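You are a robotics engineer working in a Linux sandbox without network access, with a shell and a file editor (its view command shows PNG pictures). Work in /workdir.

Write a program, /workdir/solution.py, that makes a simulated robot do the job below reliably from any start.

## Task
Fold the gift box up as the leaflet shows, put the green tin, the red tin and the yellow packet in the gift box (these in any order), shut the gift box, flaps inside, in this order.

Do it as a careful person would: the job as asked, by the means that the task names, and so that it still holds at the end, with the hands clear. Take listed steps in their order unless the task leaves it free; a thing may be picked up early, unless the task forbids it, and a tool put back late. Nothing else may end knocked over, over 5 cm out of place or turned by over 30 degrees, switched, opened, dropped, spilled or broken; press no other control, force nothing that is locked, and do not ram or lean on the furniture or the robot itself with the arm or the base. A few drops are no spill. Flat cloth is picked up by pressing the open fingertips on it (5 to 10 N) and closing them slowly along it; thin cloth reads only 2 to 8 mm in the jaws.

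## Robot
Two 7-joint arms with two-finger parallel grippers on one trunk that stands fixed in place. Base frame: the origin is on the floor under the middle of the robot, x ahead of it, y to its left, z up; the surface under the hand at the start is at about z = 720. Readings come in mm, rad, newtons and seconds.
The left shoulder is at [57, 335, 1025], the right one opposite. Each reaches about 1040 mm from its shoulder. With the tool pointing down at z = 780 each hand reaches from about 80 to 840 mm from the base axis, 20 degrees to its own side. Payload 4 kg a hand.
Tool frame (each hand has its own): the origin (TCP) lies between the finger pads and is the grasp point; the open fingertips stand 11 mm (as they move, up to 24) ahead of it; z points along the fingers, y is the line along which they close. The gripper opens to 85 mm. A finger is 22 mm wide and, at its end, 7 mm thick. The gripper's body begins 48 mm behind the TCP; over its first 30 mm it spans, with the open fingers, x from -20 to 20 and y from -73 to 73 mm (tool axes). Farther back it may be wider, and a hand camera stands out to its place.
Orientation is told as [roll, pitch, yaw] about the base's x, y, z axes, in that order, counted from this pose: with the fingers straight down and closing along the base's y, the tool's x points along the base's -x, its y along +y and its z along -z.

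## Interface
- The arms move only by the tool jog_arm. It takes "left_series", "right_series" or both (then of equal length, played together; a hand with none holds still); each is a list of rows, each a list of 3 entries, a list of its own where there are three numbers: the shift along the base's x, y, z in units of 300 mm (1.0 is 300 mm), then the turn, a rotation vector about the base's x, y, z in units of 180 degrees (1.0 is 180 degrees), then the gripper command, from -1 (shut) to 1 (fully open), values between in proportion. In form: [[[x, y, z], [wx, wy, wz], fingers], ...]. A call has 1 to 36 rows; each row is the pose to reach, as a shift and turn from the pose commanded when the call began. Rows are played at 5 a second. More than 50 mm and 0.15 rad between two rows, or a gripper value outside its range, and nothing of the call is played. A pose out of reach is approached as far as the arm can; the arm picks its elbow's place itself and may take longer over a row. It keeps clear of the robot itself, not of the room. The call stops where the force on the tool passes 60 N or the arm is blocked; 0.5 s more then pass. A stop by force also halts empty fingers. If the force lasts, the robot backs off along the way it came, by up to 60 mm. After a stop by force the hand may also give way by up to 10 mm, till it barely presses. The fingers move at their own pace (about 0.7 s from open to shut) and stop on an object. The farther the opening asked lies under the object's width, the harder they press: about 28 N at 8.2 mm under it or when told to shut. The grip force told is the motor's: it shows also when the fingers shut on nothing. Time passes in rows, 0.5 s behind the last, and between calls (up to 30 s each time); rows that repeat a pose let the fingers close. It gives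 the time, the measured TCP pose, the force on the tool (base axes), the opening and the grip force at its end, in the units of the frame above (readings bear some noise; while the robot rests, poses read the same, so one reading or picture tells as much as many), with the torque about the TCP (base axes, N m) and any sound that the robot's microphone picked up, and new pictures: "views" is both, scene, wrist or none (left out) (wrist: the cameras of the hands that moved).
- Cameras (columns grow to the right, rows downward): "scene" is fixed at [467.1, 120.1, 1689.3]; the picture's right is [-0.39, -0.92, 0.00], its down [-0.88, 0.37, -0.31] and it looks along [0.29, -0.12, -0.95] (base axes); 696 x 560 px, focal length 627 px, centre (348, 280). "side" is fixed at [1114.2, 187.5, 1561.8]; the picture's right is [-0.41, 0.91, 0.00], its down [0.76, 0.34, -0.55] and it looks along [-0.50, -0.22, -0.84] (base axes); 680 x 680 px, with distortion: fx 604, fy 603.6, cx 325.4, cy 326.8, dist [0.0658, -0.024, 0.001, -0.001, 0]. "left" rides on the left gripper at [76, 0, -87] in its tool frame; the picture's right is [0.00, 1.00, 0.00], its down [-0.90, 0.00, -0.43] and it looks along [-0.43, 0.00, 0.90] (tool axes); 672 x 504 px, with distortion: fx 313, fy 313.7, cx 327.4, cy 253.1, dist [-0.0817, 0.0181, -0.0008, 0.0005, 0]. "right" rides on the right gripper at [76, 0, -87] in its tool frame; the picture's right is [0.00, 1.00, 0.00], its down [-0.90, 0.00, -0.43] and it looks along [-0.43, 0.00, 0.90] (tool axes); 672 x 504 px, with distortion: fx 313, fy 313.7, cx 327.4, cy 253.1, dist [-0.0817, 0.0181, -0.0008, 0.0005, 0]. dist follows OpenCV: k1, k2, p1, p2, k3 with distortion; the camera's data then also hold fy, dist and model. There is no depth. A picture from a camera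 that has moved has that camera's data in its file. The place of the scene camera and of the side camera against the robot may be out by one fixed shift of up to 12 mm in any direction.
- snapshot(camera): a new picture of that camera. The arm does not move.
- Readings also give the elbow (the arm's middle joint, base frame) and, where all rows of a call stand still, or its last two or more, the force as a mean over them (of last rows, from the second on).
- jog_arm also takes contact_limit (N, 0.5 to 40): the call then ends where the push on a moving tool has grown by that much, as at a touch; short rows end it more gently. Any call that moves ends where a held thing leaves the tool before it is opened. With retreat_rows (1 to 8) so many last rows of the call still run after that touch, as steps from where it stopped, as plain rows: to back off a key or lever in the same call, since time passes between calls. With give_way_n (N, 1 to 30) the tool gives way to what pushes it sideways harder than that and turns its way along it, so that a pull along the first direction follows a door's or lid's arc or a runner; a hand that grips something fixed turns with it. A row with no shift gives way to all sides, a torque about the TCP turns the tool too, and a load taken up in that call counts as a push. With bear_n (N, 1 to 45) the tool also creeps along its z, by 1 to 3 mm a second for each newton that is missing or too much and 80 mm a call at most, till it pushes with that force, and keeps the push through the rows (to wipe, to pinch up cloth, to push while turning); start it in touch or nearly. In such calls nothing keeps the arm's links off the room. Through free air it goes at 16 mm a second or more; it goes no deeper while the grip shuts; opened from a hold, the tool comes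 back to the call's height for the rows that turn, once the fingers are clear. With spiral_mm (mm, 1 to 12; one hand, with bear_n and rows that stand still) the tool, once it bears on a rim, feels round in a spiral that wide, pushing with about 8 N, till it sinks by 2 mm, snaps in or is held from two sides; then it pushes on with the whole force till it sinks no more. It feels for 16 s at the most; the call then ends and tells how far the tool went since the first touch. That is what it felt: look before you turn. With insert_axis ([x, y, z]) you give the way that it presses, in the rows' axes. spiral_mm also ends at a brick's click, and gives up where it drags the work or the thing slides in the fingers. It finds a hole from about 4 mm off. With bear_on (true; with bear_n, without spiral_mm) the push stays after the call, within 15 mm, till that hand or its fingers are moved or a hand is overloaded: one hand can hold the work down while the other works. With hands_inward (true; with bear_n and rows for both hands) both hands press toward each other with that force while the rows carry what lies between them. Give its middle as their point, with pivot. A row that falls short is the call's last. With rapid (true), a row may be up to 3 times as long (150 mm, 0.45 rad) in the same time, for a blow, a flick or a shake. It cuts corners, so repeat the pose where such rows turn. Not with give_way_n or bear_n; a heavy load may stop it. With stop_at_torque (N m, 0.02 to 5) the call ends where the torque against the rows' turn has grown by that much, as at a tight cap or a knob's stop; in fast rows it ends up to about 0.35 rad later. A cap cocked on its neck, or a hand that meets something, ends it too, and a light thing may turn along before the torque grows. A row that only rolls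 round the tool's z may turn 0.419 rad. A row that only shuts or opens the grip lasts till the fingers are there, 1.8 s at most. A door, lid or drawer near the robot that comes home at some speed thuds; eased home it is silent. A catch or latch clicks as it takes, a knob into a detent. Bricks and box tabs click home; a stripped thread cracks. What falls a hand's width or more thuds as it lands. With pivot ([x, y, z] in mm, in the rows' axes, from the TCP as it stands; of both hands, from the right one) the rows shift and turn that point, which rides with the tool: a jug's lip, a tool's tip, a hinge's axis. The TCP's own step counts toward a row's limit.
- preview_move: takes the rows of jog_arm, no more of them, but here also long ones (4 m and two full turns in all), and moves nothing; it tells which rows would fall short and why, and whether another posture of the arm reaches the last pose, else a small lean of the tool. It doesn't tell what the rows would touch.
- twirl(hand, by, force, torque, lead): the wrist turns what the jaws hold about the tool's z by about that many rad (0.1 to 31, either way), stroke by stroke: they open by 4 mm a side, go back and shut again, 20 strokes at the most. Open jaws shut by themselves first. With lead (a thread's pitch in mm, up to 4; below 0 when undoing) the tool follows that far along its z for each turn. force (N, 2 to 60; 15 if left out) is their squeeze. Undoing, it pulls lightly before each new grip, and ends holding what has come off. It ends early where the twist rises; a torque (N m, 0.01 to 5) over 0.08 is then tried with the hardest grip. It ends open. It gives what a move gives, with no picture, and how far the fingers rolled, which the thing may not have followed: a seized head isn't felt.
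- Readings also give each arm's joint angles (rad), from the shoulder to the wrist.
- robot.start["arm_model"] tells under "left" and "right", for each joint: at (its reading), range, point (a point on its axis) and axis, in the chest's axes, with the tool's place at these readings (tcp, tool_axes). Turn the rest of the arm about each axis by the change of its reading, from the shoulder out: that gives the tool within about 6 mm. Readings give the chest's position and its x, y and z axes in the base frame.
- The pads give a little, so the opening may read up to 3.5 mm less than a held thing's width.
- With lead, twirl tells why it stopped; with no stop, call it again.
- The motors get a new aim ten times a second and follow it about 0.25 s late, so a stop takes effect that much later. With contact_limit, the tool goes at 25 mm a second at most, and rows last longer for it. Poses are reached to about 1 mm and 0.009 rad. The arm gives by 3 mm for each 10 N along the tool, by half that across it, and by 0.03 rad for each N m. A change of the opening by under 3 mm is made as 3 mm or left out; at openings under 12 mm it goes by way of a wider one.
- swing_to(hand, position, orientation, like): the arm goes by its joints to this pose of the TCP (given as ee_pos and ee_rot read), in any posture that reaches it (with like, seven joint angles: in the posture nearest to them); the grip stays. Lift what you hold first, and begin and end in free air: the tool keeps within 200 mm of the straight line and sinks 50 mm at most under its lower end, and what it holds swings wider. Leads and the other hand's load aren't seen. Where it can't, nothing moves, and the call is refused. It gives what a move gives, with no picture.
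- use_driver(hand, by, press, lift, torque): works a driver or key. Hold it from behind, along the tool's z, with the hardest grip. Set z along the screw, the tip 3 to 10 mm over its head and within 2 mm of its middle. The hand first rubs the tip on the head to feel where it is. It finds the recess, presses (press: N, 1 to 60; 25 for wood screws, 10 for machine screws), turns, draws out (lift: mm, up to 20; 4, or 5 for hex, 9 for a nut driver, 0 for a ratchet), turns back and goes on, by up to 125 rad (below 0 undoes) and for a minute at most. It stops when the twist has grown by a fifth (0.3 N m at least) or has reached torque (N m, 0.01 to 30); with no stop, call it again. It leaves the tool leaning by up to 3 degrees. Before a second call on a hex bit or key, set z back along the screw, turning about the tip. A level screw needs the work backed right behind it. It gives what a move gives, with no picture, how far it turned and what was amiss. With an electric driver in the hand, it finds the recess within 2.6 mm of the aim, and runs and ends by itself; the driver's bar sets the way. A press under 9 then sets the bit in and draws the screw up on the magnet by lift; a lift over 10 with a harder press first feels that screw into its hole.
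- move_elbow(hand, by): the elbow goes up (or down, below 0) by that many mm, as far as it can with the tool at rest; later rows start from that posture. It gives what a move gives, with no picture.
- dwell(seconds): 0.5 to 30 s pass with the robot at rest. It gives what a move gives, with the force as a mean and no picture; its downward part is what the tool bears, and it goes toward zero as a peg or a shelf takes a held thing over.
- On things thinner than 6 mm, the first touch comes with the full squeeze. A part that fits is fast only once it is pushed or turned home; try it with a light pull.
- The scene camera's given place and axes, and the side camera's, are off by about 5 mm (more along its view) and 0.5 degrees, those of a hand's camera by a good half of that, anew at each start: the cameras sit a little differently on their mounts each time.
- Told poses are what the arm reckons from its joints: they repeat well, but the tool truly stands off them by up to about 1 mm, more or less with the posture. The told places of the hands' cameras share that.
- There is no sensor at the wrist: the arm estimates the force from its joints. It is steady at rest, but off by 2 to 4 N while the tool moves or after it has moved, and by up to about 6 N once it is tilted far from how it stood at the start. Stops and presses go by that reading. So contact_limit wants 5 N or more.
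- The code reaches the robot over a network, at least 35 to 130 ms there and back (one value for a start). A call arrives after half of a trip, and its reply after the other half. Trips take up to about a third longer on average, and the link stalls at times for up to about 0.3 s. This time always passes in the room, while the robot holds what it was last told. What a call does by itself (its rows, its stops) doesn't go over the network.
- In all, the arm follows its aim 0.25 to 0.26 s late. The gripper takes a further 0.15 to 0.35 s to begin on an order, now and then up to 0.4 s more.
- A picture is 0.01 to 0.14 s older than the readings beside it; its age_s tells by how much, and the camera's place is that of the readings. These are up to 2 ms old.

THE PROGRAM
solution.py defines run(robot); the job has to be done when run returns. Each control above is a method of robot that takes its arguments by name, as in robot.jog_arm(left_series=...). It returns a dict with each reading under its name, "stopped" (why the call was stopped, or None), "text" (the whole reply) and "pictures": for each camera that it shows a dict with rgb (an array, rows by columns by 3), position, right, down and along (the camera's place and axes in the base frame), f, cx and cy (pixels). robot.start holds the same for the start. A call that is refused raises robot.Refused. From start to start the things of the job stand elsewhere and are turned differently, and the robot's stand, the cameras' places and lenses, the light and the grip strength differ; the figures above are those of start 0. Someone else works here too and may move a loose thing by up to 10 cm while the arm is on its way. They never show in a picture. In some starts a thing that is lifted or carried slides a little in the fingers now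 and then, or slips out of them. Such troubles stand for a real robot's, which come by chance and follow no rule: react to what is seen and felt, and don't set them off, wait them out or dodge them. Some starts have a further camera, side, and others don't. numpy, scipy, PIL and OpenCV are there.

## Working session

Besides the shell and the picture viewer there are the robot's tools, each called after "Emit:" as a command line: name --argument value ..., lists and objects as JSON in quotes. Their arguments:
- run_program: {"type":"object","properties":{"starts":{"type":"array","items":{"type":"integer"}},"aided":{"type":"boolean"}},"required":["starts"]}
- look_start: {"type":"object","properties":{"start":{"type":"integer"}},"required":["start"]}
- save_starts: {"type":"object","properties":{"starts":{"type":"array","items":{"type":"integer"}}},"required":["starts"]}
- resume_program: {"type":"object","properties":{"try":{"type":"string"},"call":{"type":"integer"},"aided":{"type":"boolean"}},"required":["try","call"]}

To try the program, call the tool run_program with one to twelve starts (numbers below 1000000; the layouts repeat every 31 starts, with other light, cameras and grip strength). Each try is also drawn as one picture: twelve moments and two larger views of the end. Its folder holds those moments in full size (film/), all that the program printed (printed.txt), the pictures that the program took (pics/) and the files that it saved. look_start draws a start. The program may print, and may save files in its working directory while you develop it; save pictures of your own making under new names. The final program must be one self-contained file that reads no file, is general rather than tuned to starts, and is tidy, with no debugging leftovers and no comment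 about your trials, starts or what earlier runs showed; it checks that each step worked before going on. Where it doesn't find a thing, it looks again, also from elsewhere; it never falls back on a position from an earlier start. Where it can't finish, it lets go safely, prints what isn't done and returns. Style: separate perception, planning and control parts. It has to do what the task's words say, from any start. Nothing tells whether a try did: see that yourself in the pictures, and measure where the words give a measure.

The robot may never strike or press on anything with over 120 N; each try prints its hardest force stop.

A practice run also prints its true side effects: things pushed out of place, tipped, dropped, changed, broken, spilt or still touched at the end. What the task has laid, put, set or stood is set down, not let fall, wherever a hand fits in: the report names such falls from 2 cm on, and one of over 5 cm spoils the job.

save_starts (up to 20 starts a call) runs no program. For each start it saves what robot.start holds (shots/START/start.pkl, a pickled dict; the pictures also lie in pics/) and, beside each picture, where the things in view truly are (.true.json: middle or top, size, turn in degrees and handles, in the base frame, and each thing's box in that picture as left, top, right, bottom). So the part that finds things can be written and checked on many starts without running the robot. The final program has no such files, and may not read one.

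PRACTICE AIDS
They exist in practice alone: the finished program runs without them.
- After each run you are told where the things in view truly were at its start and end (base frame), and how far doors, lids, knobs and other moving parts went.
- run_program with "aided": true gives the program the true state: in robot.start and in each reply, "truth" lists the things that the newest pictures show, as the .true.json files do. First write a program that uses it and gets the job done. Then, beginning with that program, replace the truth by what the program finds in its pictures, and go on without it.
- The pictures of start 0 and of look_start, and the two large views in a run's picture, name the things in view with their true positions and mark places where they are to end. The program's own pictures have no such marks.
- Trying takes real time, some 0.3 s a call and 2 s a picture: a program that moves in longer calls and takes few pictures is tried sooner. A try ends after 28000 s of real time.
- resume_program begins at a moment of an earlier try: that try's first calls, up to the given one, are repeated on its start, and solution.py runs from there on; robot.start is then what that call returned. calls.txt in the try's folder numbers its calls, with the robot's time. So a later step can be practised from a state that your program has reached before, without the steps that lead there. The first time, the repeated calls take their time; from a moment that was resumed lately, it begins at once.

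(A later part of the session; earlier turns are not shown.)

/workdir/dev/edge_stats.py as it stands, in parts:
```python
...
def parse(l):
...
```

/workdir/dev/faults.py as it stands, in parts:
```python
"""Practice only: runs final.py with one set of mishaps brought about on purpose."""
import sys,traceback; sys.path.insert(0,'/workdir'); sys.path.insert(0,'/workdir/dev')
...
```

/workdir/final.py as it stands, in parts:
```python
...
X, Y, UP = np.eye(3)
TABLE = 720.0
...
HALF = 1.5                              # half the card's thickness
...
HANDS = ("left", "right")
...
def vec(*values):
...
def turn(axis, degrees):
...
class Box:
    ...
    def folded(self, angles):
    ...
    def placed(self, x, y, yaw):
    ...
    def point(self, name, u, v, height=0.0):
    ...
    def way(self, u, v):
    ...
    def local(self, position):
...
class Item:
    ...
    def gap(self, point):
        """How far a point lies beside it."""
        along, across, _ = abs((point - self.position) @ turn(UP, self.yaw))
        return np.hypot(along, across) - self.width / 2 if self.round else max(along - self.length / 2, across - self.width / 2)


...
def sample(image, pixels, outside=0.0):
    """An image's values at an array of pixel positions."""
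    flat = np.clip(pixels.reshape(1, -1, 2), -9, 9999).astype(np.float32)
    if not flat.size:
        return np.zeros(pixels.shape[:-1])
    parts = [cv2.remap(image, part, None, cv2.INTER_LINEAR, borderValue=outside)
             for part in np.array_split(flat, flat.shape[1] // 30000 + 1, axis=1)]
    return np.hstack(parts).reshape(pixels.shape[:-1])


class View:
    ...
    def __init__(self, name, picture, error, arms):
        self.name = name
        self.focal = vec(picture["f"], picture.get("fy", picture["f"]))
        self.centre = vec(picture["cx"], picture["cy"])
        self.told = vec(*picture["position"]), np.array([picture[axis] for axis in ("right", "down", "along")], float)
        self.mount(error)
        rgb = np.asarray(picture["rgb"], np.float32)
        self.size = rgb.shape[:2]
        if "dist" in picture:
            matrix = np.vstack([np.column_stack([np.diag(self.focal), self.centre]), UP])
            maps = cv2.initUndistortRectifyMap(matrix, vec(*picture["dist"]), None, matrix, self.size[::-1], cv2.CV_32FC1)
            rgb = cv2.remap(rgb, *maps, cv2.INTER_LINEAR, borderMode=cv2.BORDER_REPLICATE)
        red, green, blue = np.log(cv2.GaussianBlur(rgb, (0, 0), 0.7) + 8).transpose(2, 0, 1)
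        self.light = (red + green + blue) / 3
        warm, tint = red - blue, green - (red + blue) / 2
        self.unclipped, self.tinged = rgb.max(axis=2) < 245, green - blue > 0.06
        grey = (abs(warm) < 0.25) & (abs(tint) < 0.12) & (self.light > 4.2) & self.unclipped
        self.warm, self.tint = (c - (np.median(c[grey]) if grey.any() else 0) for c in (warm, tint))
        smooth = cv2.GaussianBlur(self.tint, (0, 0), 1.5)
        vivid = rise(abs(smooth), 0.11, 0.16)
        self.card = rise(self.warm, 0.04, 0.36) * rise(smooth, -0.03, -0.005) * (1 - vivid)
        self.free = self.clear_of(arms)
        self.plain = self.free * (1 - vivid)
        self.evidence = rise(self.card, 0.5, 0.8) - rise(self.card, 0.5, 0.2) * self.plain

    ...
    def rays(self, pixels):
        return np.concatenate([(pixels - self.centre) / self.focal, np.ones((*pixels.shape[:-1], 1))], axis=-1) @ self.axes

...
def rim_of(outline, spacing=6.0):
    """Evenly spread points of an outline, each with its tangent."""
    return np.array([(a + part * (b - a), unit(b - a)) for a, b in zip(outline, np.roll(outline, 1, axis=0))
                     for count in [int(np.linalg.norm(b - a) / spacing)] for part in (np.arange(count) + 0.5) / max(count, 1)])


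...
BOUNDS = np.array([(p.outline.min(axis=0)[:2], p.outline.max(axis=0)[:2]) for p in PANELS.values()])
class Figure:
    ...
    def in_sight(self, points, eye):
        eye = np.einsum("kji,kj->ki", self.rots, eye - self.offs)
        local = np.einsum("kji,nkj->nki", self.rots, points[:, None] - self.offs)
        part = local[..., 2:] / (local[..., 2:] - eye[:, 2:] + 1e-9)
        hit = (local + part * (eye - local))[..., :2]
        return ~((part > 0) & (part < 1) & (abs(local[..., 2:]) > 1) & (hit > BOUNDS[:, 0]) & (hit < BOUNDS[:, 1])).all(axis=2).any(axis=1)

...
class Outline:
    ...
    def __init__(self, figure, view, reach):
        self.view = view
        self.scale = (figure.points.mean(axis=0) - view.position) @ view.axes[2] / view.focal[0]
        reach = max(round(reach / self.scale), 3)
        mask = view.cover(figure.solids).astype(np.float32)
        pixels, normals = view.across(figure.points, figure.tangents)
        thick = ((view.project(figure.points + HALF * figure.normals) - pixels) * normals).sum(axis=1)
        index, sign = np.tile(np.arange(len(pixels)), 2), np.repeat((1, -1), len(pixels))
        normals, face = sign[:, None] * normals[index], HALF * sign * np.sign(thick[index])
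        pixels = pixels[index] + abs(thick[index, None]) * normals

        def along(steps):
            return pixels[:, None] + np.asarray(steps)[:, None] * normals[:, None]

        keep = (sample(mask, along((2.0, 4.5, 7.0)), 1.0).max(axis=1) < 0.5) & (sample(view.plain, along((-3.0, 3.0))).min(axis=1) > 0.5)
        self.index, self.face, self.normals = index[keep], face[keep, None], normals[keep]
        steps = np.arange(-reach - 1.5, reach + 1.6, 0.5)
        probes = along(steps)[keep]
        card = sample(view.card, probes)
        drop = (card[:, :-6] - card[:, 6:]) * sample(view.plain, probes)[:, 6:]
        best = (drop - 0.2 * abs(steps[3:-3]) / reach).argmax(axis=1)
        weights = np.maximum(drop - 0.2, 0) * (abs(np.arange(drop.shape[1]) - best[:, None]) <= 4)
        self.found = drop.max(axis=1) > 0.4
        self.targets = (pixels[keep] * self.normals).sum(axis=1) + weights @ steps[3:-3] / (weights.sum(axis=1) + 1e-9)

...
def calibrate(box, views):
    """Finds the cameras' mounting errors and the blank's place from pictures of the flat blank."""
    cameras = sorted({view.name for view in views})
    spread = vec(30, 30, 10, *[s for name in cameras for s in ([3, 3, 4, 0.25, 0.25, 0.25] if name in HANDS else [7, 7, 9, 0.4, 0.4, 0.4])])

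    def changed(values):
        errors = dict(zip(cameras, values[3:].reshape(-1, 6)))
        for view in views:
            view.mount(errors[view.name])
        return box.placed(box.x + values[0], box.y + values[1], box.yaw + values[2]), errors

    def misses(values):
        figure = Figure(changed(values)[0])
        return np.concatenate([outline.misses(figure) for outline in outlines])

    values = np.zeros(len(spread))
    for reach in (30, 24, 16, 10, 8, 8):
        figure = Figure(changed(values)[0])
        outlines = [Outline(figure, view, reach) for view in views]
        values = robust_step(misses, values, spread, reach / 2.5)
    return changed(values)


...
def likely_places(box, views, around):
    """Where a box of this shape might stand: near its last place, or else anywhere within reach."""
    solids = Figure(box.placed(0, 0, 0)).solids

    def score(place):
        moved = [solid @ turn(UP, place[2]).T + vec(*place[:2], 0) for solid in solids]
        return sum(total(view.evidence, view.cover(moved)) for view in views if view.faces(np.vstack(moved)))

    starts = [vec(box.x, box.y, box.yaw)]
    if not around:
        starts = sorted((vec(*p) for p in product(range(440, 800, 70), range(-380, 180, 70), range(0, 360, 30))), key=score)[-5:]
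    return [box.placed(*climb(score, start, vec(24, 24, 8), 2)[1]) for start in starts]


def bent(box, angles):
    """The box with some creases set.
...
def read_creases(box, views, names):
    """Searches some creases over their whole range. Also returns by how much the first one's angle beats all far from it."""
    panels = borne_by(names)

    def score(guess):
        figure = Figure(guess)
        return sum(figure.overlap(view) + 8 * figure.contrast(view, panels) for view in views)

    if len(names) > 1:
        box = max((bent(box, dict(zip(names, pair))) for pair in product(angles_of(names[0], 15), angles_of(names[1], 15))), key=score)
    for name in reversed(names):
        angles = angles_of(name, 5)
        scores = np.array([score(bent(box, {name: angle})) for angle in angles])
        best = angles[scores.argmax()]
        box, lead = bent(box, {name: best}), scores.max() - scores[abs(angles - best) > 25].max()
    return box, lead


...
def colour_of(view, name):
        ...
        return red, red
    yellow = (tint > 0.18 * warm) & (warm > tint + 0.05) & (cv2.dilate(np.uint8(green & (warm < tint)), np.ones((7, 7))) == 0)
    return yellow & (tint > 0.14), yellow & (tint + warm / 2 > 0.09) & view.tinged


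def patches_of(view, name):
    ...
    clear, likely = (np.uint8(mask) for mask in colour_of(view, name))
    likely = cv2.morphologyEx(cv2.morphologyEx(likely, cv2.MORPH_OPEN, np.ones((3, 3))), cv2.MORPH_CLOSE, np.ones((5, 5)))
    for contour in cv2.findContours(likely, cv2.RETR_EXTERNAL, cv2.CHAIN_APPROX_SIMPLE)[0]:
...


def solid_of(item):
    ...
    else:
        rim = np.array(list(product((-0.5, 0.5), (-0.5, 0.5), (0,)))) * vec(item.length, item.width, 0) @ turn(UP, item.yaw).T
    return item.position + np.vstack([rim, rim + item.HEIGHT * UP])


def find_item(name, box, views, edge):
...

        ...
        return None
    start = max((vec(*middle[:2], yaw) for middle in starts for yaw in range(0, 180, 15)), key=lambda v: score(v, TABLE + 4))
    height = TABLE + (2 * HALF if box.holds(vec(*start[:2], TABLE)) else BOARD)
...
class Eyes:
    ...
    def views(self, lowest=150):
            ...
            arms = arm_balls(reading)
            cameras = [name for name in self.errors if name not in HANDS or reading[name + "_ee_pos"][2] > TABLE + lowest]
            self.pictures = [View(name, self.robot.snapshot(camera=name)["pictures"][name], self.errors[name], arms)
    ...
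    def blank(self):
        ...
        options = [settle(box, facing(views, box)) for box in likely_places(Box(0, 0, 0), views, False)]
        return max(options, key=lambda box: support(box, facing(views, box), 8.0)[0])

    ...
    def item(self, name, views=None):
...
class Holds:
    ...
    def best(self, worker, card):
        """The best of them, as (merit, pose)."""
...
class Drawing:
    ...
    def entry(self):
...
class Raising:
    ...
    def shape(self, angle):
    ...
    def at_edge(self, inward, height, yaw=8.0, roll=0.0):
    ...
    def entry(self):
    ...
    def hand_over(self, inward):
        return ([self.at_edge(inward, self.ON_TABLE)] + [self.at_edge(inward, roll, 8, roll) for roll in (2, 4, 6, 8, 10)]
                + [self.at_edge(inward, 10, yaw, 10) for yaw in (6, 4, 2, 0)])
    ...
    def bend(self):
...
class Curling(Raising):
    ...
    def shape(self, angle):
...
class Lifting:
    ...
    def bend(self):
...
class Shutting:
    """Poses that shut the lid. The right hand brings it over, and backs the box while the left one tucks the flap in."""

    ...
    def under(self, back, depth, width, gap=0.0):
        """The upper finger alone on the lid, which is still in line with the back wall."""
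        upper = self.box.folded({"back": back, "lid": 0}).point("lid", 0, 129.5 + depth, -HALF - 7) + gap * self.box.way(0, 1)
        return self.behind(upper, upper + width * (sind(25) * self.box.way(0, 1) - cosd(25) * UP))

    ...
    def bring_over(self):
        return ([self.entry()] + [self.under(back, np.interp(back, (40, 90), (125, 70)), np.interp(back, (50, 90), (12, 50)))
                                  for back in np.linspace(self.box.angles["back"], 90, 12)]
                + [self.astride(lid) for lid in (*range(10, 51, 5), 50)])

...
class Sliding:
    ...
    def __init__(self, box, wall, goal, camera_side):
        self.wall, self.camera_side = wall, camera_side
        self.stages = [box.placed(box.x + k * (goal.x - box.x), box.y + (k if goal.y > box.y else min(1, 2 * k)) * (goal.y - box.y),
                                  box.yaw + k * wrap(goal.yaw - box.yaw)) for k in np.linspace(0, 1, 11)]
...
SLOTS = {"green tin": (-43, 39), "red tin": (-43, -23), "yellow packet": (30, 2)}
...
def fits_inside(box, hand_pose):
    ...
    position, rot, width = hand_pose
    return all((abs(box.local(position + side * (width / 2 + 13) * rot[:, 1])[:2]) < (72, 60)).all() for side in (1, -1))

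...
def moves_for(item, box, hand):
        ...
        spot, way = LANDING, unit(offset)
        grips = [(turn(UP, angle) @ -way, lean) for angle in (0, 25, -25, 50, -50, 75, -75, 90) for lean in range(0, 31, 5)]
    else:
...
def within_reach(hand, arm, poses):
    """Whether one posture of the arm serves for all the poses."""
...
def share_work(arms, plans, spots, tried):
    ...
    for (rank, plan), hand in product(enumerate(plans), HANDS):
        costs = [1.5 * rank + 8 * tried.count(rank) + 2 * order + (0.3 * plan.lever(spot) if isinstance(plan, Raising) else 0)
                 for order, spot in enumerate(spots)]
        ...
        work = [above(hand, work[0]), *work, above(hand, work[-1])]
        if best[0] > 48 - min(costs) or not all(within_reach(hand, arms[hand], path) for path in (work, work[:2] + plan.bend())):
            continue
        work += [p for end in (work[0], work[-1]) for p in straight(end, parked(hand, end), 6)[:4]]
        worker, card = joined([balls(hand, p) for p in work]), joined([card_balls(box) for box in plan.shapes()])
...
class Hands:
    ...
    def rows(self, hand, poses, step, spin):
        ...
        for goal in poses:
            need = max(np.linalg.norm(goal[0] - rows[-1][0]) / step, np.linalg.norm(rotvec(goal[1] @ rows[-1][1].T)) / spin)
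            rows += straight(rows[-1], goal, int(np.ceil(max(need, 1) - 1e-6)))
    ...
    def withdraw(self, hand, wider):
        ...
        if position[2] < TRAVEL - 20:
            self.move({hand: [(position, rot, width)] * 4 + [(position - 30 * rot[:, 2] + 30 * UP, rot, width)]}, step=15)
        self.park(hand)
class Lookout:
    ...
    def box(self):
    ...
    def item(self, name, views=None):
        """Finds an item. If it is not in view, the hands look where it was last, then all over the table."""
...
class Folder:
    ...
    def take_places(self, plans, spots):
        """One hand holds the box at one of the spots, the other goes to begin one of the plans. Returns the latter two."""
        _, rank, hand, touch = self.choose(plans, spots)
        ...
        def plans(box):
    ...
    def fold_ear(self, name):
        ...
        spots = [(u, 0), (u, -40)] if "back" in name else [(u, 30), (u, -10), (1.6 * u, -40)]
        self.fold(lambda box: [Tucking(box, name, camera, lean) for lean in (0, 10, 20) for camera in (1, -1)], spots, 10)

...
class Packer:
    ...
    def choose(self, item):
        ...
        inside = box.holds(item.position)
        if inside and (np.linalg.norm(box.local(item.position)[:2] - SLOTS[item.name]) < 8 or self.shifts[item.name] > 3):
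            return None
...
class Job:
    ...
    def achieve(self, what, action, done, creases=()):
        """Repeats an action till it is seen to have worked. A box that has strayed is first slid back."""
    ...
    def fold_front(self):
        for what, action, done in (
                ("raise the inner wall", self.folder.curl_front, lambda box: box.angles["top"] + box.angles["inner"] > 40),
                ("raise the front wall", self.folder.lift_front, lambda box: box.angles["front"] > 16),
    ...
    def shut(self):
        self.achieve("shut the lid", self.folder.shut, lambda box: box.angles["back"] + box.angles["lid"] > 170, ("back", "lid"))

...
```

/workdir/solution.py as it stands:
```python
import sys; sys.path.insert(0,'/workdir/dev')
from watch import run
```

```bash
cd /workdir && python - <<'E'
import ast
src=open('final.py').read()
old=src
def rep(a,b):
    global src
    assert src.count(a)==1,(src.count(a),a)
    src=src.replace(a,b)
def brk(a,b,indent):
    """break between a and b"""
    rep(a+' '+b,a+'\n'+' '*indent+b)
rep('''        return np.hypot(along, across) - self.width / 2 if self.round else max(along - self.length / 2, across - self.width / 2)
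''','''        return (np.hypot(along, across) - self.width / 2 if self.round
                else max(along - self.length / 2, across - self.width / 2))
''')
brk('vec(*picture["dist"]), None, matrix,','self.size[::-1], cv2.CV_32FC1)',47)
brk('np.concatenate([(pixels - self.centre) / self.focal,','np.ones((*pixels.shape[:-1], 1))]',31)
brk('for count in [int(np.linalg.norm(b - a) / spacing)]','for part in',21)
brk('(abs(local[..., 2:]) > 1)','& (hit > BOUNDS',17)
rep('''        keep = (sample(mask, along((2.0, 4.5, 7.0)), 1.0).max(axis=1) < 0.5) & (sample(view.plain, along((-3.0, 3.0))).min(axis=1) > 0.5)
''','''        keep = ((sample(mask, along((2.0, 4.5, 7.0)), 1.0).max(axis=1) < 0.5)
                & (sample(view.plain, along((-3.0, 3.0))).min(axis=1) > 0.5))
''')
brk('*[s for name in cameras for s in','([3, 3, 4,',31)
rep('''        starts = sorted((vec(*p) for p in product(range(440, 800, 70), range(-380, 180, 70), range(0, 360, 30))), key=score)[-5:]
''','''        starts = sorted((vec(*p) for p in product(range(440, 800, 70), range(-380, 180, 70), range(0, 360, 30))),
                        key=score)[-5:]
''')
rep('"""Searches some creases over their whole range. Also returns by how much the first one\'s angle beats all far from it."""',
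    '"""Searches some creases over their whole range. Also returns the lead of the first one\'s angle over far ones."""')
brk('box = max((bent(box, dict(zip(names, pair)))','for pair in product',19)
rep('''    yellow = (tint > 0.18 * warm) & (warm > tint + 0.05) & (cv2.dilate(np.uint8(green & (warm < tint)), np.ones((7, 7))) == 0)
''','''    yellow = ((tint > 0.18 * warm) & (warm > tint + 0.05)
              & (cv2.dilate(np.uint8(green & (warm < tint)), np.ones((7, 7))) == 0))
''')
brk('cv2.MORPH_OPEN, np.ones((3, 3))),','cv2.MORPH_CLOSE',30)
rep('''        rim = np.array(list(product((-0.5, 0.5), (-0.5, 0.5), (0,)))) * vec(item.length, item.width, 0) @ turn(UP, item.yaw).T
''','''        rim = (np.array(list(product((-0.5, 0.5), (-0.5, 0.5), (0,)))) * vec(item.length, item.width, 0)
               @ turn(UP, item.yaw).T)
''')
brk('for yaw in range(0, 180, 15)),','key=lambda v: score(v, TABLE + 4))',16)
brk('cameras = [name for name in self.errors','if name not in HANDS',23)
brk('return ([self.at_edge(inward, self.ON_TABLE)]','+ [self.at_edge(inward, roll',16)
rep('"""Poses that shut the lid. The right hand brings it over, and backs the box while the left one tucks the flap in."""',
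    '"""Poses that shut the lid. The right hand brings it over and backs the box; the left one tucks the flap in."""')
rep('''        upper = self.box.folded({"back": back, "lid": 0}).point("lid", 0, 129.5 + depth, -HALF - 7) + gap * self.box.way(0, 1)
''','''        upper = (self.box.folded({"back": back, "lid": 0}).point("lid", 0, 129.5 + depth, -HALF - 7)
                 + gap * self.box.way(0, 1))
''')
rep('''        return ([self.entry()] + [self.under(back, np.interp(back, (40, 90), (125, 70)), np.interp(back, (50, 90), (12, 50)))
                                  for back in''','''        return ([self.entry()]
                + [self.under(back, np.interp(back, (40, 90), (125, 70)), np.interp(back, (50, 90), (12, 50)))
                   for back in''')
brk('box.placed(box.x + k * (goal.x - box.x),','box.y + (k if',34)
brk('< (72, 60)).all()','for side in (1, -1))',15)
brk('grips = [(turn(UP, angle) @ -way, lean)','for angle in',17)
brk('8 * tried.count(rank) + 2 * order','+ (0.3 * plan.lever',17)
rep('''        if best[0] > 48 - min(costs) or not all(within_reach(hand, arms[hand], path) for path in (work, work[:2] + plan.bend())):
''','''        if best[0] > 48 - min(costs) or not all(within_reach(hand, arms[hand], path)
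                                                for path in (work, work[:2] + plan.bend())):
''')
brk('need = max(np.linalg.norm(goal[0] - rows[-1][0]) / step,','np.linalg.norm(rotvec',23)
brk('30 * UP, rot, width)]},','step=15)',22)
rep('"""One hand holds the box at one of the spots, the other goes to begin one of the plans. Returns the latter two."""',
    '"""One hand holds the box at one of the spots. Returns the other hand and the plan which it is set to begin."""')
brk('for lean in (0, 10, 20) for camera in (1, -1)],','spots, 10)',18)
brk('- SLOTS[item.name]) < 8','or self.shifts',23)
brk('("raise the inner wall", self.folder.curl_front,','lambda box:',17)
brk('self.achieve("shut the lid", self.folder.shut,','lambda box:',21)
def strip(s):
    t=ast.parse(s)
    for n in ast.walk(t):
        if isinstance(n,(ast.FunctionDef,ast.ClassDef,ast.Module)) and ast.get_docstring(n) is not None:
            n.body=n.body[1:]
    return ast.dump(t)
print('same tree',strip(old)==strip(src))
open('final.py','w').write(src)
E
awk 'length>120{print NR": "$0}' final.py; grep -n -i -E "truth|open\(|pickle|imwrite|trial|start [0-9]|debug|TODO" final.py; cp final.py solution.py; wc -l solution.py
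python - <<'E'
import random
random.seed(7)
used={633053,259783,753800,364503,808052,701661,855113,751884,662636,538731,29774,853941}
want=[0,1,8,12,16,17,18,19,20,21,22,23,24,25,26,27,28,29,30]
print([31*random.randrange(100,32000)+l for l in want])
E
```

```text
same tree True
2043 solution.py
[332041, 965930, 156341, 404159, 664315, 52159, 76681, 837360, 547449, 98725, 374564, 595099, 62024, 927204, 518563, 221212, 41196, 90425, 443609]
```

Emit:
run_program --starts '[332041,965930,156341,404159,664315,52159,76681,837360,547449,98725]'

```text
start 332041: the program ran to its end; ended at 1441 s after 679 calls; force stops 0; side effects: none; picture: runs/061_start332041/film.png
truly, at the start (base frame, mm): gift box middle [633.0, -46.0, 721.0], turned -161.0 degrees; green tin middle [710.0, 205.0, 735.0], turned 84.0 degrees; gift box inside top [634.0, -47.0, 723.0], turned -161.0 degrees; red tin middle [805.0, 195.0, 735.0], turned 84.0 degrees; yellow packet middle [904.0, 185.0, 735.0], turned 84.0 degrees; gift box right back ear middle [560.0, -180.0, 721.0], turned to 0.0 degrees (shut 90.0, open 0.0); gift box right side middle [526.0, -83.0, 721.0], turned to -0.0 degrees (shut 90.0, open 0.0); gift box right lid wing middle [604.0, -272.0, 721.0], turned to 0.0 degrees (shut 90.0, open 0.0); gift box back wall middle [667.0, -143.0, 721.0], turned to -0.0 degrees (shut 90.0, open 0.0); gift box right front ear middle [493.0, 14.0, 721.0], turned to -0.0 degrees (shut 90.0, open 0.0); gift box lid middle [700.0, -236.0, 721.0], turned to 0.0 degrees (shut 90.0, open 0.0); gift box front wall middle [599.0, 52.0, 721.0], turned to -0.0 degrees (shut 90.0, open 0.0); gift box wall top middle [589.0, 80.0, 721.0], turned to -0.0 degrees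 (shut 90.0, open 0.0); gift box left back ear middle [774.0, -105.0, 721.0], turned to 0.0 degrees (shut 90.0, open 0.0); gift box lid flap middle [730.0, -324.0, 721.0], turned to 0.0 degrees (shut 90.0, open 0.0); gift box left side middle [740.0, -8.0, 721.0], turned to -0.0 degrees (shut 90.0, open 0.0)
truly, at the end (base frame, mm): gift box middle [585.0, -67.0, 721.0], turned -179.0 degrees
truly, parts that move: gift box right back ear turns from 90 (shut) to 0 (open) degrees: 0 at the start, -46.2 to 149.9 on the way, 89.5 at the end; gift box right side turns from 90 (shut) to 0 (open) degrees: -0 at the start, -0 to 151.2 on the way, 90.3 at the end; gift box right lid wing turns from 90 (shut) to 0 (open) degrees: 0 at the start, -0.3 to 157.6 on the way, 94 at the end; gift box back wall turns from 90 (shut) to 0 (open) degrees: -0 at the start, -2.2 to 90.5 on the way, 87.7 at the end; gift box right front ear turns from 90 (shut) to 0 (open) degrees: -0 at the start, -46.3 to 149.5 on the way, 89.6 at the end; gift box lid turns from 90 (shut) to 0 (open) degrees: 0 at the start, -1 to 93.4 on the way, 93.4 at the end; gift box front wall turns from 90 (shut) to 0 (open) degrees: -0 at the start, -0 to 90.5 on the way, 89.5 at the end; gift box wall top turns from 90 (shut) to 0 (open) degrees: -0 at the start, -0 to 114.5 on the way, 93.6 at the end

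start 965930: the program did not end by itself; ended at 468 s after 198 calls; force stops 0; side effects: none; picture: runs/061_start965930/film.png
truly, at the start (base frame, mm): gift box middle [611.0, -228.0, 721.0], turned -167.0 degrees; green tin middle [767.0, 274.0, 735.0], turned -20.0 degrees; gift box inside top [612.0, -229.0, 723.0], turned -167.0 degrees; red tin middle [735.0, 185.0, 735.0], turned -20.0 degrees; yellow packet middle [702.0, 90.0, 735.0], turned -20.0 degrees; gift box right side middle [501.0, -253.0, 721.0], turned to -0.0 degrees (shut 90.0, open 0.0); gift box right back ear middle [524.0, -353.0, 721.0], turned to 0.0 degrees (shut 90.0, open 0.0); gift box back wall middle [635.0, -328.0, 721.0], turned to -0.0 degrees (shut 90.0, open 0.0); gift box right front ear middle [478.0, -153.0, 721.0], turned to -0.0 degrees (shut 90.0, open 0.0); gift box front wall middle [588.0, -127.0, 721.0], turned to -0.0 degrees (shut 90.0, open 0.0); gift box wall top middle [581.0, -98.0, 721.0], turned to -0.0 degrees (shut 90.0, open 0.0); gift box right lid wing middle [558.0, -450.0, 721.0], turned to 0.0 degrees (shut 90.0, open 0.0); gift box lid middle [657.0, -424.0, 721.0], turned to 0.0 degrees (shut 90.0, open 0.0); gift box left side middle [721.0, -202.0, 721.0], turned to -0.0 degrees (shut 90.0, open 0.0); gift box inner wall middle [574.0, -69.0, 721.0], turned to -0.0 degrees (shut 90.0, open 0.0); gift box left back ear middle [744.0, -302.0, 721.0], turned to 0.0 degrees (shut 90.0, open 0.0)
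truly, at the end (base frame, mm): gift box middle [527.0, -221.0, 721.0], turned -180.0 degrees; green tin middle [767.0, 274.0, 735.0], turned -20.0 degrees; gift box inside top [527.0, -223.0, 723.0], turned -180.0 degrees; red tin middle [735.0, 185.0, 735.0], turned -20.0 degrees; yellow packet middle [702.0, 90.0, 735.0], turned -20.0 degrees; gift box left front ear middle [585.0, -148.0, 749.0], turned to 89.5 degrees (shut 90.0, open 0.0); gift box right front ear middle [427.0, -122.0, 748.0], turned to -25.3 degrees (shut 90.0, open 0.0); gift box lid middle [527.0, -422.0, 722.0], turned to -0.2 degrees (shut 90.0, open 0.0); gift box wall top middle [526.0, -88.0, 722.0], turned to -0.0 degrees (shut 90.0, open 0.0); gift box front wall middle [527.0, -118.0, 722.0], turned to 0.0 degrees (shut 90.0, open 0.0); gift box inner wall middle [526.0, -59.0, 722.0], turned to -0.0 degrees (shut 90.0, open 0.0); gift box left back ear middle [585.0, -295.0, 749.0], turned to 89.0 degrees (shut 90.0, open 0.0); gift box right back ear middle [469.0, -295.0, 748.0], turned to 88.8 degrees (shut 90.0, open 0.0); gift box lid flap middle [528.0, -516.0, 722.0], turned to 0.0 degrees (shut 90.0, open 0.0); gift box back wall middle [527.0, -324.0, 722.0], turned to 0.1 degrees (shut 90.0, open 0.0); gift box right lid wing middle [425.0, -426.0, 722.0], turned to 0.0 degrees (shut 90.0, open 0.0)
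truly, parts that move: gift box right side turns from 90 (shut) to 0 (open) degrees: -0 at the start, -0 to 151.8 on the way, 89.1 at the end; gift box right back ear turns from 90 (shut) to 0 (open) degrees: 0 at the start, -48.6 to 149.5 on the way, 88.8 at the end; gift box back wall turns from 90 (shut) to 0 (open) degrees: -0 at the start, -0 to 0.2 on the way, 0.1 at the end; gift box right front ear turns from 90 (shut) to 0 (open) degrees: -0 at the start, -48.6 to -0 on the way, -25.3 at the end; gift box front wall turns from 90 (shut) to 0 (open) degrees: -0 at the start, -0 to 0.1 on the way, 0 at the end; gift box wall top turns from 90 (shut) to 0 (open) degrees: -0 at the start, -0 to -0 on the way, -0 at the end; gift box right lid wing turns from 90 (shut) to 0 (open) degrees: 0 at the start, 0 to 0 on the way, 0 at the end; gift box lid turns from 90 (shut) to 0 (open) degrees: 0 at the start, -0.2 to 0 on the way, -0.2 at the end

start 156341: the program ran to its end; ended at 1391 s after 652 calls; force stops 0; side effects: none; picture: runs/061_start156341/film.png
truly, at the start (base frame, mm): gift box middle [501.0, -244.0, 721.0], turned -179.0 degrees; green tin middle [465.0, 135.0, 735.0], turned 63.0 degrees; gift box inside top [501.0, -246.0, 723.0], turned -179.0 degrees; red tin middle [550.0, 91.0, 735.0], turned 63.0 degrees; yellow packet middle [639.0, 45.0, 735.0], turned 63.0 degrees; narrow parts board middle [554.0, 89.0, 723.0], turned 63.0 degrees; gift box inner wall middle [499.0, -81.0, 721.0], turned to 0.0 degrees (shut 90.0, open 0.0); gift box wall top middle [499.0, -111.0, 721.0], turned to -0.0 degrees (shut 90.0, open 0.0); gift box front wall middle [500.0, -141.0, 721.0], turned to -0.0 degrees (shut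 90.0, open 0.0); gift box left front ear middle [613.0, -140.0, 721.0], turned to -0.0 degrees (shut 90.0, open 0.0); gift box right side middle [387.0, -245.0, 721.0], turned to -0.0 degrees (shut 90.0, open 0.0); gift box back wall middle [502.0, -347.0, 721.0], turned to -0.0 degrees (shut 90.0, open 0.0); gift box left side middle [614.0, -243.0, 721.0], turned to -0.0 degrees (shut 90.0, open 0.0); gift box right front ear middle [387.0, -143.0, 721.0], turned to -0.0 degrees (shut 90.0, open 0.0); gift box right back ear middle [389.0, -348.0, 721.0], turned to 0.0 degrees (shut 90.0, open 0.0); gift box left back ear middle [615.0, -345.0, 721.0], turned to 0.0 degrees (shut 90.0, open 0.0)
truly, at the end (base frame, mm): gift box middle [487.0, -121.0, 721.0], turned -179.0 degrees; narrow parts board middle [554.0, 89.0, 723.0], turned 63.0 degrees; gift box right back ear middle [431.0, -195.0, 748.0], turned to 89.5 degrees (shut 90.0, open 0.0); gift box back wall middle [488.0, -198.0, 748.0], turned to 87.7 degrees (shut 90.0, open 0.0)
truly, parts that move: gift box inner wall turns from 90 (shut) to 0 (open) degrees: 0 at the start, -0.1 to 108.7 on the way, 85.3 at the end; gift box wall top turns from 90 (shut) to 0 (open) degrees: -0 at the start, -0 to 114.2 on the way, 93.9 at the end; gift box front wall turns from 90 (shut) to 0 (open) degrees: -0 at the start, -0 to 90.5 on the way, 89.5 at the end; gift box left front ear turns from 90 (shut) to 0 (open) degrees: -0 at the start, -38 to 147.7 on the way, 89.6 at the end; gift box right side turns from 90 (shut) to 0 (open) degrees: -0 at the start, -0 to 150.1 on the way, 89.8 at the end; gift box back wall turns from 90 (shut) to 0 (open) degrees: -0 at the start, -1 to 90.5 on the way, 87.7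 at the end; gift box left side turns from 90 (shut) to 0 (open) degrees: -0 at the start, -0 to 149.2 on the way, 89.8 at the end; gift box right front ear turns from 90 (shut) to 0 (open) degrees: -0 at the start, -41.6 to 149.4 on the way, 89.6 at the end

start 404159: the program ran to its end; ended at 1478 s after 652 calls; force stops 0; side effects: none; picture: runs/061_start404159/film.png
truly, at the start (base frame, mm): gift box middle [593.0, -228.0, 721.0], turned 165.0 degrees; green tin middle [837.0, 119.0, 735.0], turned -83.0 degrees; gift box inside top [592.0, -229.0, 723.0], turned 165.0 degrees; red tin middle [743.0, 108.0, 735.0], turned -83.0 degrees; yellow packet middle [644.0, 95.0, 735.0], turned -83.0 degrees; gift box right back ear middle [457.0, -298.0, 721.0], turned to 0.0 degrees (shut 90.0, open 0.0); gift box back wall middle [567.0, -328.0, 721.0], turned to -0.0 degrees (shut 90.0, open 0.0); gift box right lid wing middle [442.0, -400.0, 721.0], turned to 0.0 degrees (shut 90.0, open 0.0); gift box lid middle [542.0, -422.0, 721.0], turned to -0.0 degrees (shut 90.0, open 0.0); gift box right side middle [483.0, -199.0, 721.0], turned to -0.0 degrees (shut 90.0, open 0.0); gift box left back ear middle [676.0, -355.0, 721.0], turned to 0.0 degrees (shut 90.0, open 0.0); gift box left lid wing middle [640.0, -451.0, 721.0], turned to 0.0 degrees (shut 90.0, open 0.0); gift box lid flap middle [518.0, -513.0, 721.0], turned to 0.0 degrees (shut 90.0, open 0.0); gift box left side middle [702.0, -256.0, 721.0], turned to -0.0 degrees (shut 90.0, open 0.0); gift box right front ear middle [509.0, -100.0, 721.0], turned to -0.0 degrees (shut 90.0, open 0.0); gift box front wall middle [619.0, -128.0, 721.0], turned to -0.0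 degrees (shut 90.0, open 0.0)
truly, at the end (base frame, mm): gift box middle [529.0, -65.0, 721.0], turned -179.0 degrees; gift box wall top middle [528.0, 8.0, 774.0], turned to 93.8 degrees (shut 90.0, open 0.0); gift box front wall middle [528.0, 12.0, 748.0], turned to 89.5 degrees (shut 90.0, open 0.0); gift box inner wall middle [528.0, 5.0, 748.0], turned to 85.4 degrees (shut 90.0, open 0.0)
truly, parts that move: gift box right back ear turns from 90 (shut) to 0 (open) degrees: 0 at the start, -41.2 to 151.7 on the way, 89.5 at the end; gift box back wall turns from 90 (shut) to 0 (open) degrees: -0 at the start, -1 to 90.5 on the way, 87.7 at the end; gift box right lid wing turns from 90 (shut) to 0 (open) degrees: 0 at the start, -1.2 to 166 on the way, 98.3 at the end; gift box lid turns from 90 (shut) to 0 (open) degrees: -0 at the start, -0.4 to 93.2 on the way, 93.2 at the end; gift box right side turns from 90 (shut) to 0 (open) degrees: -0 at the start, -0 to 149.9 on the way, 89.7 at the end; gift box left back ear turns from 90 (shut) to 0 (open) degrees: 0 at the start, -27.9 to 152 on the way, 89.5 at the end; gift box left lid wing turns from 90 (shut) to 0 (open) degrees: 0 at the start, 0 to 160.3 on the way, 95.3 at the end; gift box lid flap turns from 90 (shut) to 0 (open) degrees: 0 at the start, 0 to 109.7 on the way, 86.6 at the end

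start 664315: the program ran to its end; ended at 1444 s after 652 calls; force stops 0; side effects: none; picture: runs/061_start664315/film.png
truly, at the start (base frame, mm): gift box middle [638.0, -196.0, 721.0], turned 157.0 degrees; green tin middle [792.0, 76.0, 735.0], turned -126.0 degrees; gift box inside top [637.0, -197.0, 723.0], turned 157.0 degrees; red tin middle [715.0, 132.0, 735.0], turned -126.0 degrees; yellow packet middle [634.0, 191.0, 735.0], turned -126.0 degrees; gift box right side middle [533.0, -152.0, 721.0], turned to -0.0 degrees (shut 90.0, open 0.0); gift box right back ear middle [494.0, -246.0, 721.0], turned to 0.0 degrees (shut 90.0, open 0.0); gift box right front ear middle [573.0, -57.0, 721.0], turned to -0.0 degrees (shut 90.0, open 0.0); gift box back wall middle [597.0, -291.0, 721.0], turned to -0.0 degrees (shut 90.0, open 0.0); gift box front wall middle [678.0, -101.0, 721.0], turned to -0.0 degrees (shut 90.0, open 0.0); gift box right lid wing middle [464.0, -344.0, 721.0], turned to 0.0 degrees (shut 90.0, open 0.0); gift box wall top middle [689.0, -73.0, 721.0], turned to -0.0 degrees (shut 90.0, open 0.0); gift box inner wall middle [701.0, -46.0, 721.0], turned to -0.0 degrees (shut 90.0, open 0.0); gift box lid middle [559.0, -381.0, 721.0], turned to 0.0 degrees (shut 90.0, open 0.0); gift box left side middle [742.0, -240.0, 721.0], turned to -0.0 degrees (shut 90.0, open 0.0); gift box left back ear middle [702.0, -334.0, 721.0], turned to 0.0 degrees (shut 90.0, open 0.0)
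truly, at the end (base frame, mm): gift box middle [535.0, -89.0, 721.0], turned -180.0 degrees
truly, parts that move: gift box right side turns from 90 (shut) to 0 (open) degrees: -0 at the start, -0 to 148.1 on the way, 89.5 at the end; gift box right back ear turns from 90 (shut) to 0 (open) degrees: 0 at the start, -33.7 to 151.2 on the way, 89.5 at the end; gift box right front ear turns from 90 (shut) to 0 (open) degrees: -0 at the start, -33.8 to 148.7 on the way, 89.6 at the end; gift box back wall turns from 90 (shut) to 0 (open) degrees: -0 at the start, -1.4 to 90.5 on the way, 87.7 at the end; gift box front wall turns from 90 (shut) to 0 (open) degrees: -0 at the start, -0 to 90.5 on the way, 89.5 at the end; gift box right lid wing turns from 90 (shut) to 0 (open) degrees: 0 at the start, -0.6 to 165 on the way, 97.9 at the end; gift box wall top turns from 90 (shut) to 0 (open) degrees: -0 at the start, -0 to 110 on the way, 92.5 at the end; gift box inner wall turns from 90 (shut) to 0 (open) degrees: -0 at the start, -0.1 to 108.7 on the way, 86.7 at the end

start 52159: the program ran to its end; ended at 1391 s after 648 calls; force stops 0; side effects: none; picture: runs/061_start52159/film.png
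truly, at the start (base frame, mm): gift box middle [641.0, -48.0, 721.0], turned 149.0 degrees; green tin middle [718.0, 246.0, 735.0], turned -81.0 degrees; gift box inside top [640.0, -50.0, 723.0], turned 149.0 degrees; red tin middle [624.0, 232.0, 735.0], turned -81.0 degrees; yellow packet middle [525.0, 217.0, 735.0], turned -81.0 degrees; gift box back wall middle [588.0, -137.0, 721.0], turned to -0.0 degrees (shut 90.0, open 0.0); gift box right back ear middle [491.0, -78.0, 721.0], turned to 0.0 degrees (shut 90.0, open 0.0); gift box right lid wing middle [448.0, -171.0, 721.0], turned to 0.0 degrees (shut 90.0, open 0.0); gift box lid middle [537.0, -221.0, 721.0], turned to -0.0 degrees (shut 90.0, open 0.0); gift box right side middle [544.0, 10.0, 721.0], turned to -0.0 degrees (shut 90.0, open 0.0); narrow parts board middle [619.0, 231.0, 723.0], turned -81.0 degrees; gift box left back ear middle [685.0, -194.0, 721.0], turned to 0.0 degrees (shut 90.0, open 0.0); gift box left lid wing middle [623.0, -276.0, 721.0], turned to 0.0 degrees (shut 90.0, open 0.0); gift box lid flap middle [489.0, -301.0, 721.0], turned to 0.0 degrees (shut 90.0, open 0.0); gift box left side middle [738.0, -107.0, 721.0], turned to -0.0 degrees (shut 90.0, open 0.0); gift box right front ear middle [597.0, 98.0, 721.0], turned to -0.0 degrees (shut 90.0, open 0.0)
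truly, at the end (base frame, mm): gift box middle [535.0, -68.0, 721.0], turned -179.0 degrees; narrow parts board middle [619.0, 231.0, 723.0], turned -81.0 degrees; gift box wall top middle [534.0, 5.0, 774.0], turned to 93.1 degrees (shut 90.0, open 0.0); gift box front wall middle [534.0, 9.0, 748.0], turned to 89.5 degrees (shut 90.0, open 0.0)
truly, parts that move: gift box back wall turns from 90 (shut) to 0 (open) degrees: -0 at the start, -0.8 to 90.5 on the way, 87.7 at the end; gift box right back ear turns from 90 (shut) to 0 (open) degrees: 0 at the start, -44.6 to 151.5 on the way, 89.5 at the end; gift box right lid wing turns from 90 (shut) to 0 (open) degrees: 0 at the start, -0.3 to 164.9 on the way, 98.4 at the end; gift box lid turns from 90 (shut) to 0 (open) degrees: -0 at the start, -0.4 to 93.6 on the way, 93.6 at the end; gift box right side turns from 90 (shut) to 0 (open) degrees: -0 at the start, -0 to 150.8 on the way, 89.9 at the end; gift box left back ear turns from 90 (shut) to 0 (open) degrees: 0 at the start, -27.9 to 149.8 on the way, 89.5 at the end; gift box left lid wing turns from 90 (shut) to 0 (open) degrees: 0 at the start, 0 to 166.4 on the way, 99.3 at the end; gift box lid flap turns from 90 (shut) to 0 (open) degrees: 0 at the start, 0 to 115.2 on the way, 86.1 at the end

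start 76681: the program ran to its end; ended at 1429 s after 648 calls; force stops 0; side effects: none; picture: runs/061_start76681/film.png
truly, at the start (base frame, mm): gift box middle [564.0, -159.0, 721.0], turned 174.0 degrees; green tin middle [755.0, 111.0, 735.0], turned -110.0 degrees; gift box inside top [564.0, -161.0, 723.0], turned 174.0 degrees; red tin middle [666.0, 143.0, 735.0], turned -110.0 degrees; yellow packet middle [572.0, 177.0, 735.0], turned -110.0 degrees; narrow parts board middle [661.0, 145.0, 723.0], turned -110.0 degrees; gift box right back ear middle [441.0, -249.0, 721.0], turned to 0.0 degrees (shut 90.0, open 0.0); gift box back wall middle [553.0, -262.0, 721.0], turned to -0.0 degrees (shut 90.0, open 0.0); gift box right side middle [451.0, -147.0, 721.0], turned to -0.0 degrees (shut 90.0, open 0.0); gift box right lid wing middle [441.0, -352.0, 721.0], turned to 0.0 degrees (shut 90.0, open 0.0); gift box lid middle [543.0, -359.0, 721.0], turned to 0.0 degrees (shut 90.0, open 0.0); gift box right front ear middle [462.0, -45.0, 721.0], turned to -0.0 degrees (shut 90.0, open 0.0); gift box front wall middle [575.0, -56.0, 721.0], turned to -0.0 degrees (shut 90.0, open 0.0); gift box left back ear middle [666.0, -273.0, 721.0], turned to 0.0 degrees (shut 90.0, open 0.0); gift box left side middle [676.0, -171.0, 721.0], turned to -0.0 degrees (shut 90.0, open 0.0); gift box wall top middle [578.0, -27.0, 721.0], turned to -0.0 degrees (shut 90.0, open 0.0)
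truly, at the end (base frame, mm): gift box middle [485.0, -67.0, 721.0], turned 180.0 degrees; gift box wall top middle [485.0, 6.0, 774.0], turned to 93.9 degrees (shut 90.0, open 0.0); gift box front wall middle [485.0, 10.0, 748.0], turned to 89.5 degrees (shut 90.0, open 0.0); narrow parts board middle [661.0, 145.0, 723.0], turned -110.0 degrees; gift box inner wall middle [485.0, 3.0, 748.0], turned to 85.3 degrees (shut 90.0, open 0.0); gift box lid flap middle [485.0, -2.0, 749.0], turned to 86.3 degrees (shut 90.0, open 0.0)
truly, parts that move: gift box right back ear turns from 90 (shut) to 0 (open) degrees: 0 at the start, -41.5 to 150.2 on the way, 89.5 at the end; gift box back wall turns from 90 (shut) to 0 (open) degrees: -0 at the start, -1.1 to 90.5 on the way, 87.7 at the end; gift box right side turns from 90 (shut) to 0 (open) degrees: -0 at the start, -0 to 150 on the way, 89.8 at the end; gift box right lid wing turns from 90 (shut) to 0 (open) degrees: 0 at the start, -0.2 to 165.1 on the way, 98.2 at the end; gift box lid turns from 90 (shut) to 0 (open) degrees: 0 at the start, -0.3 to 93.5 on the way, 93.5 at the end; gift box right front ear turns from 90 (shut) to 0 (open) degrees: -0 at the start, -41.6 to 149.1 on the way, 89.6 at the end; gift box front wall turns from 90 (shut) to 0 (open) degrees: -0 at the start, -0 to 90.5 on the way, 89.5 at the end; gift box left back ear turns from 90 (shut) to 0 (open) degrees: 0 at the start, -36.7 to 151.5 on the way, 89.5 at the end

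start 837360: the program ran to its end; ended at 1471 s after 671 calls; force stops 0; side effects: none; picture: runs/061_start837360/film.png
truly, at the start (base frame, mm): gift box middle [572.0, -220.0, 721.0], turned -171.0 degrees; green tin middle [598.0, 138.0, 735.0], turned 87.0 degrees; gift box inside top [572.0, -222.0, 723.0], turned -171.0 degrees; red tin middle [693.0, 134.0, 735.0], turned 87.0 degrees; yellow packet middle [793.0, 129.0, 735.0], turned 87.0 degrees; narrow parts board middle [698.0, 134.0, 723.0], turned 87.0 degrees; gift box inner wall middle [546.0, -60.0, 721.0], turned to -0.0 degrees (shut 90.0, open 0.0); gift box right front ear middle [444.0, -137.0, 721.0], turned to -0.0 degrees (shut 90.0, open 0.0); gift box wall top middle [551.0, -89.0, 721.0], turned to -0.0 degrees (shut 90.0, open 0.0); gift box right side middle [460.0, -238.0, 721.0], turned to -0.0 degrees (shut 90.0, open 0.0); gift box front wall middle [556.0, -118.0, 721.0], turned to -0.0 degrees (shut 90.0, open 0.0); gift box left front ear middle [667.0, -101.0, 721.0], turned to -0.0 degrees (shut 90.0, open 0.0); gift box right back ear middle [477.0, -340.0, 721.0], turned to 0.0 degrees (shut 90.0, open 0.0); gift box back wall middle [589.0, -322.0, 721.0], turned to -0.0 degrees (shut 90.0, open 0.0); gift box left side middle [684.0, -202.0, 721.0], turned to -0.0 degrees (shut 90.0, open 0.0); gift box right lid wing middle [504.0, -439.0, 721.0], turned to 0.0 degrees (shut 90.0, open 0.0)
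truly, at the end (base frame, mm): gift box middle [485.0, -69.0, 721.0], turned -180.0 degrees; gift box wall top middle [485.0, 5.0, 774.0], turned to 94.2 degrees (shut 90.0, open 0.0); gift box front wall middle [485.0, 8.0, 748.0], turned to 89.5 degrees (shut 90.0, open 0.0); gift box inner wall middle [485.0, 1.0, 748.0], turned to 85.1 degrees (shut 90.0, open 0.0); gift box lid flap middle [485.0, -3.0, 750.0], turned to 86.5 degrees (shut 90.0, open 0.0)
truly, parts that move: gift box inner wall turns from 90 (shut) to 0 (open) degrees: -0 at the start, -0.1 to 108.2 on the way, 85.1 at the end; gift box right front ear turns from 90 (shut) to 0 (open) degrees: -0 at the start, -39.6 to 150.3 on the way, 89.6 at the end; gift box wall top turns from 90 (shut) to 0 (open) degrees: -0 at the start, -0 to 113.7 on the way, 94.2 at the end; gift box right side turns from 90 (shut) to 0 (open) degrees: -0 at the start, -0 to 149.5 on the way, 89.7 at the end; gift box front wall turns from 90 (shut) to 0 (open) degrees: -0 at the start, -0 to 90.5 on the way, 89.5 at the end; gift box left front ear turns from 90 (shut) to 0 (open) degrees: -0 at the start, -30.6 to 149.3 on the way, 89.6 at the end; gift box right back ear turns from 90 (shut) to 0 (open) degrees: 0 at the start, -39.5 to 149.9 on the way, 89.5 at the end; gift box back wall turns from 90 (shut) to 0 (open) degrees: -0 at the start, -0.9 to 90.5 on the way, 87.7 at the end

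start 547449: the program ran to its end; ended at 1408 s after 649 calls; force stops 0; side effects: none; picture: runs/061_start547449/film.png
truly, at the start (base frame, mm): gift box middle [595.0, -168.0, 721.0], turned -174.0 degrees; green tin middle [486.0, 196.0, 735.0], turned 88.0 degrees; gift box inside top [595.0, -170.0, 723.0], turned -174.0 degrees; red tin middle [581.0, 193.0, 735.0], turned 88.0 degrees; yellow packet middle [681.0, 190.0, 735.0], turned 88.0 degrees; narrow parts board middle [586.0, 193.0, 723.0], turned 88.0 degrees; gift box right back ear middle [493.0, -282.0, 721.0], turned to 0.0 degrees (shut 90.0, open 0.0); gift box right side middle [482.0, -180.0, 721.0], turned to -0.0 degrees (shut 90.0, open 0.0); gift box back wall middle [606.0, -271.0, 721.0], turned to -0.0 degrees (shut 90.0, open 0.0); gift box right lid wing middle [515.0, -382.0, 721.0], turned to 0.0 degrees (shut 90.0, open 0.0); gift box inner wall middle [577.0, -6.0, 721.0], turned to -0.0 degrees (shut 90.0, open 0.0); gift box right front ear middle [471.0, -78.0, 721.0], turned to -0.0 degrees (shut 90.0, open 0.0); gift box lid middle [616.0, -368.0, 721.0], turned to 0.0 degrees (shut 90.0, open 0.0); gift box wall top middle [580.0, -35.0, 721.0], turned to -0.0 degrees (shut 90.0, open 0.0); gift box front wall middle [584.0, -65.0, 721.0], turned to -0.0 degrees (shut 90.0, open 0.0); gift box left back ear middle [718.0, -258.0, 721.0], turned to 0.0 degrees (shut 90.0, open 0.0)
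truly, at the end (base frame, mm): gift box middle [531.0, -66.0, 721.0], turned -180.0 degrees; narrow parts board middle [586.0, 193.0, 723.0], turned 88.0 degrees; gift box wall top middle [531.0, 7.0, 774.0], turned to 92.3 degrees (shut 90.0, open 0.0); gift box front wall middle [531.0, 11.0, 748.0], turned to 89.5 degrees (shut 90.0, open 0.0)
truly, parts that move: gift box right back ear turns from 90 (shut) to 0 (open) degrees: 0 at the start, -42.5 to 151.4 on the way, 89.5 at the end; gift box right side turns from 90 (shut) to 0 (open) degrees: -0 at the start, -0 to 150.3 on the way, 90 at the end; gift box back wall turns from 90 (shut) to 0 (open) degrees: -0 at the start, -1.6 to 90.5 on the way, 87.7 at the end; gift box right lid wing turns from 90 (shut) to 0 (open) degrees: 0 at the start, -0.3 to 164.8 on the way, 98.2 at the end; gift box inner wall turns from 90 (shut) to 0 (open) degrees: -0 at the start, -0.1 to 108.6 on the way, 87 at the end; gift box right front ear turns from 90 (shut) to 0 (open) degrees: -0 at the start, -42.6 to 150.3 on the way, 89.6 at the end; gift box lid turns from 90 (shut) to 0 (open) degrees: 0 at the start, -0.5 to 93.6 on the way, 93.6 at the end; gift box wall top turns from 90 (shut) to 0 (open) degrees: -0 at the start, -0 to 113.5 on the way, 92.3 at the end

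start 98725: the program ran to its end; ended at 1411 s after 650 calls; force stops 0; side effects: none; picture: runs/061_start98725/film.png
truly, at the start (base frame, mm): gift box middle [614.0, 11.0, 721.0], turned -159.0 degrees; green tin middle [519.0, 297.0, 735.0], turned 81.0 degrees; gift box inside top [615.0, 10.0, 723.0], turned -159.0 degrees; red tin middle [613.0, 281.0, 735.0], turned 81.0 degrees; yellow packet middle [712.0, 264.0, 735.0], turned 81.0 degrees; narrow parts board middle [618.0, 280.0, 723.0], turned 81.0 degrees; gift box right side middle [509.0, -29.0, 721.0], turned to -0.0 degrees (shut 90.0, open 0.0); gift box right front ear middle [472.0, 67.0, 721.0], turned to -0.0 degrees (shut 90.0, open 0.0); gift box right back ear middle [545.0, -125.0, 721.0], turned to 0.0 degrees (shut 90.0, open 0.0); gift box inner wall middle [557.0, 163.0, 721.0], turned to 0.0 degrees (shut 90.0, open 0.0); gift box front wall middle [578.0, 108.0, 721.0], turned to -0.0 degrees (shut 90.0, open 0.0); gift box wall top middle [567.0, 136.0, 721.0], turned to -0.0 degrees (shut 90.0, open 0.0); gift box back wall middle [651.0, -85.0, 721.0], turned to -0.0 degrees (shut 90.0, open 0.0); gift box right lid wing middle [591.0, -216.0, 721.0], turned to 0.0 degrees (shut 90.0, open 0.0); gift box left front ear middle [684.0, 147.0, 721.0], turned to -0.0 degrees (shut 90.0, open 0.0)
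truly, at the end (base frame, mm): gift box middle [532.0, -68.0, 721.0], turned -179.0 degrees; narrow parts board middle [618.0, 280.0, 723.0], turned 81.0 degrees; gift box wall top middle [532.0, 6.0, 774.0], turned to 94.4 degrees (shut 90.0, open 0.0); gift box front wall middle [532.0, 9.0, 748.0], turned to 89.5 degrees (shut 90.0, open 0.0)
truly, parts that move: gift box right side turns from 90 (shut) to 0 (open) degrees: -0 at the start, -0 to 150.6 on the way, 89.8 at the end; gift box right front ear turns from 90 (shut) to 0 (open) degrees: -0 at the start, -44 to 148.8 on the way, 89.6 at the end; gift box right back ear turns from 90 (shut) to 0 (open) degrees: 0 at the start, -44 to 150.7 on the way, 89.5 at the end; gift box inner wall turns from 90 (shut) to 0 (open) degrees: 0 at the start, -0.1 to 108.2 on the way, 84.9 at the end; gift box front wall turns from 90 (shut) to 0 (open) degrees: -0 at the start, -0 to 90.5 on the way, 89.5 at the end; gift box wall top turns from 90 (shut) to 0 (open) degrees: -0 at the start, -0 to 114.4 on the way, 94.4 at the end; gift box back wall turns from 90 (shut) to 0 (open) degrees: -0 at the start, -1.3 to 90.5 on the way, 87.7 at the end; gift box right lid wing turns from 90 (shut) to 0 (open) degrees: 0 at the start, -0.9 to 164.8 on the way, 98.2 at the end
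```

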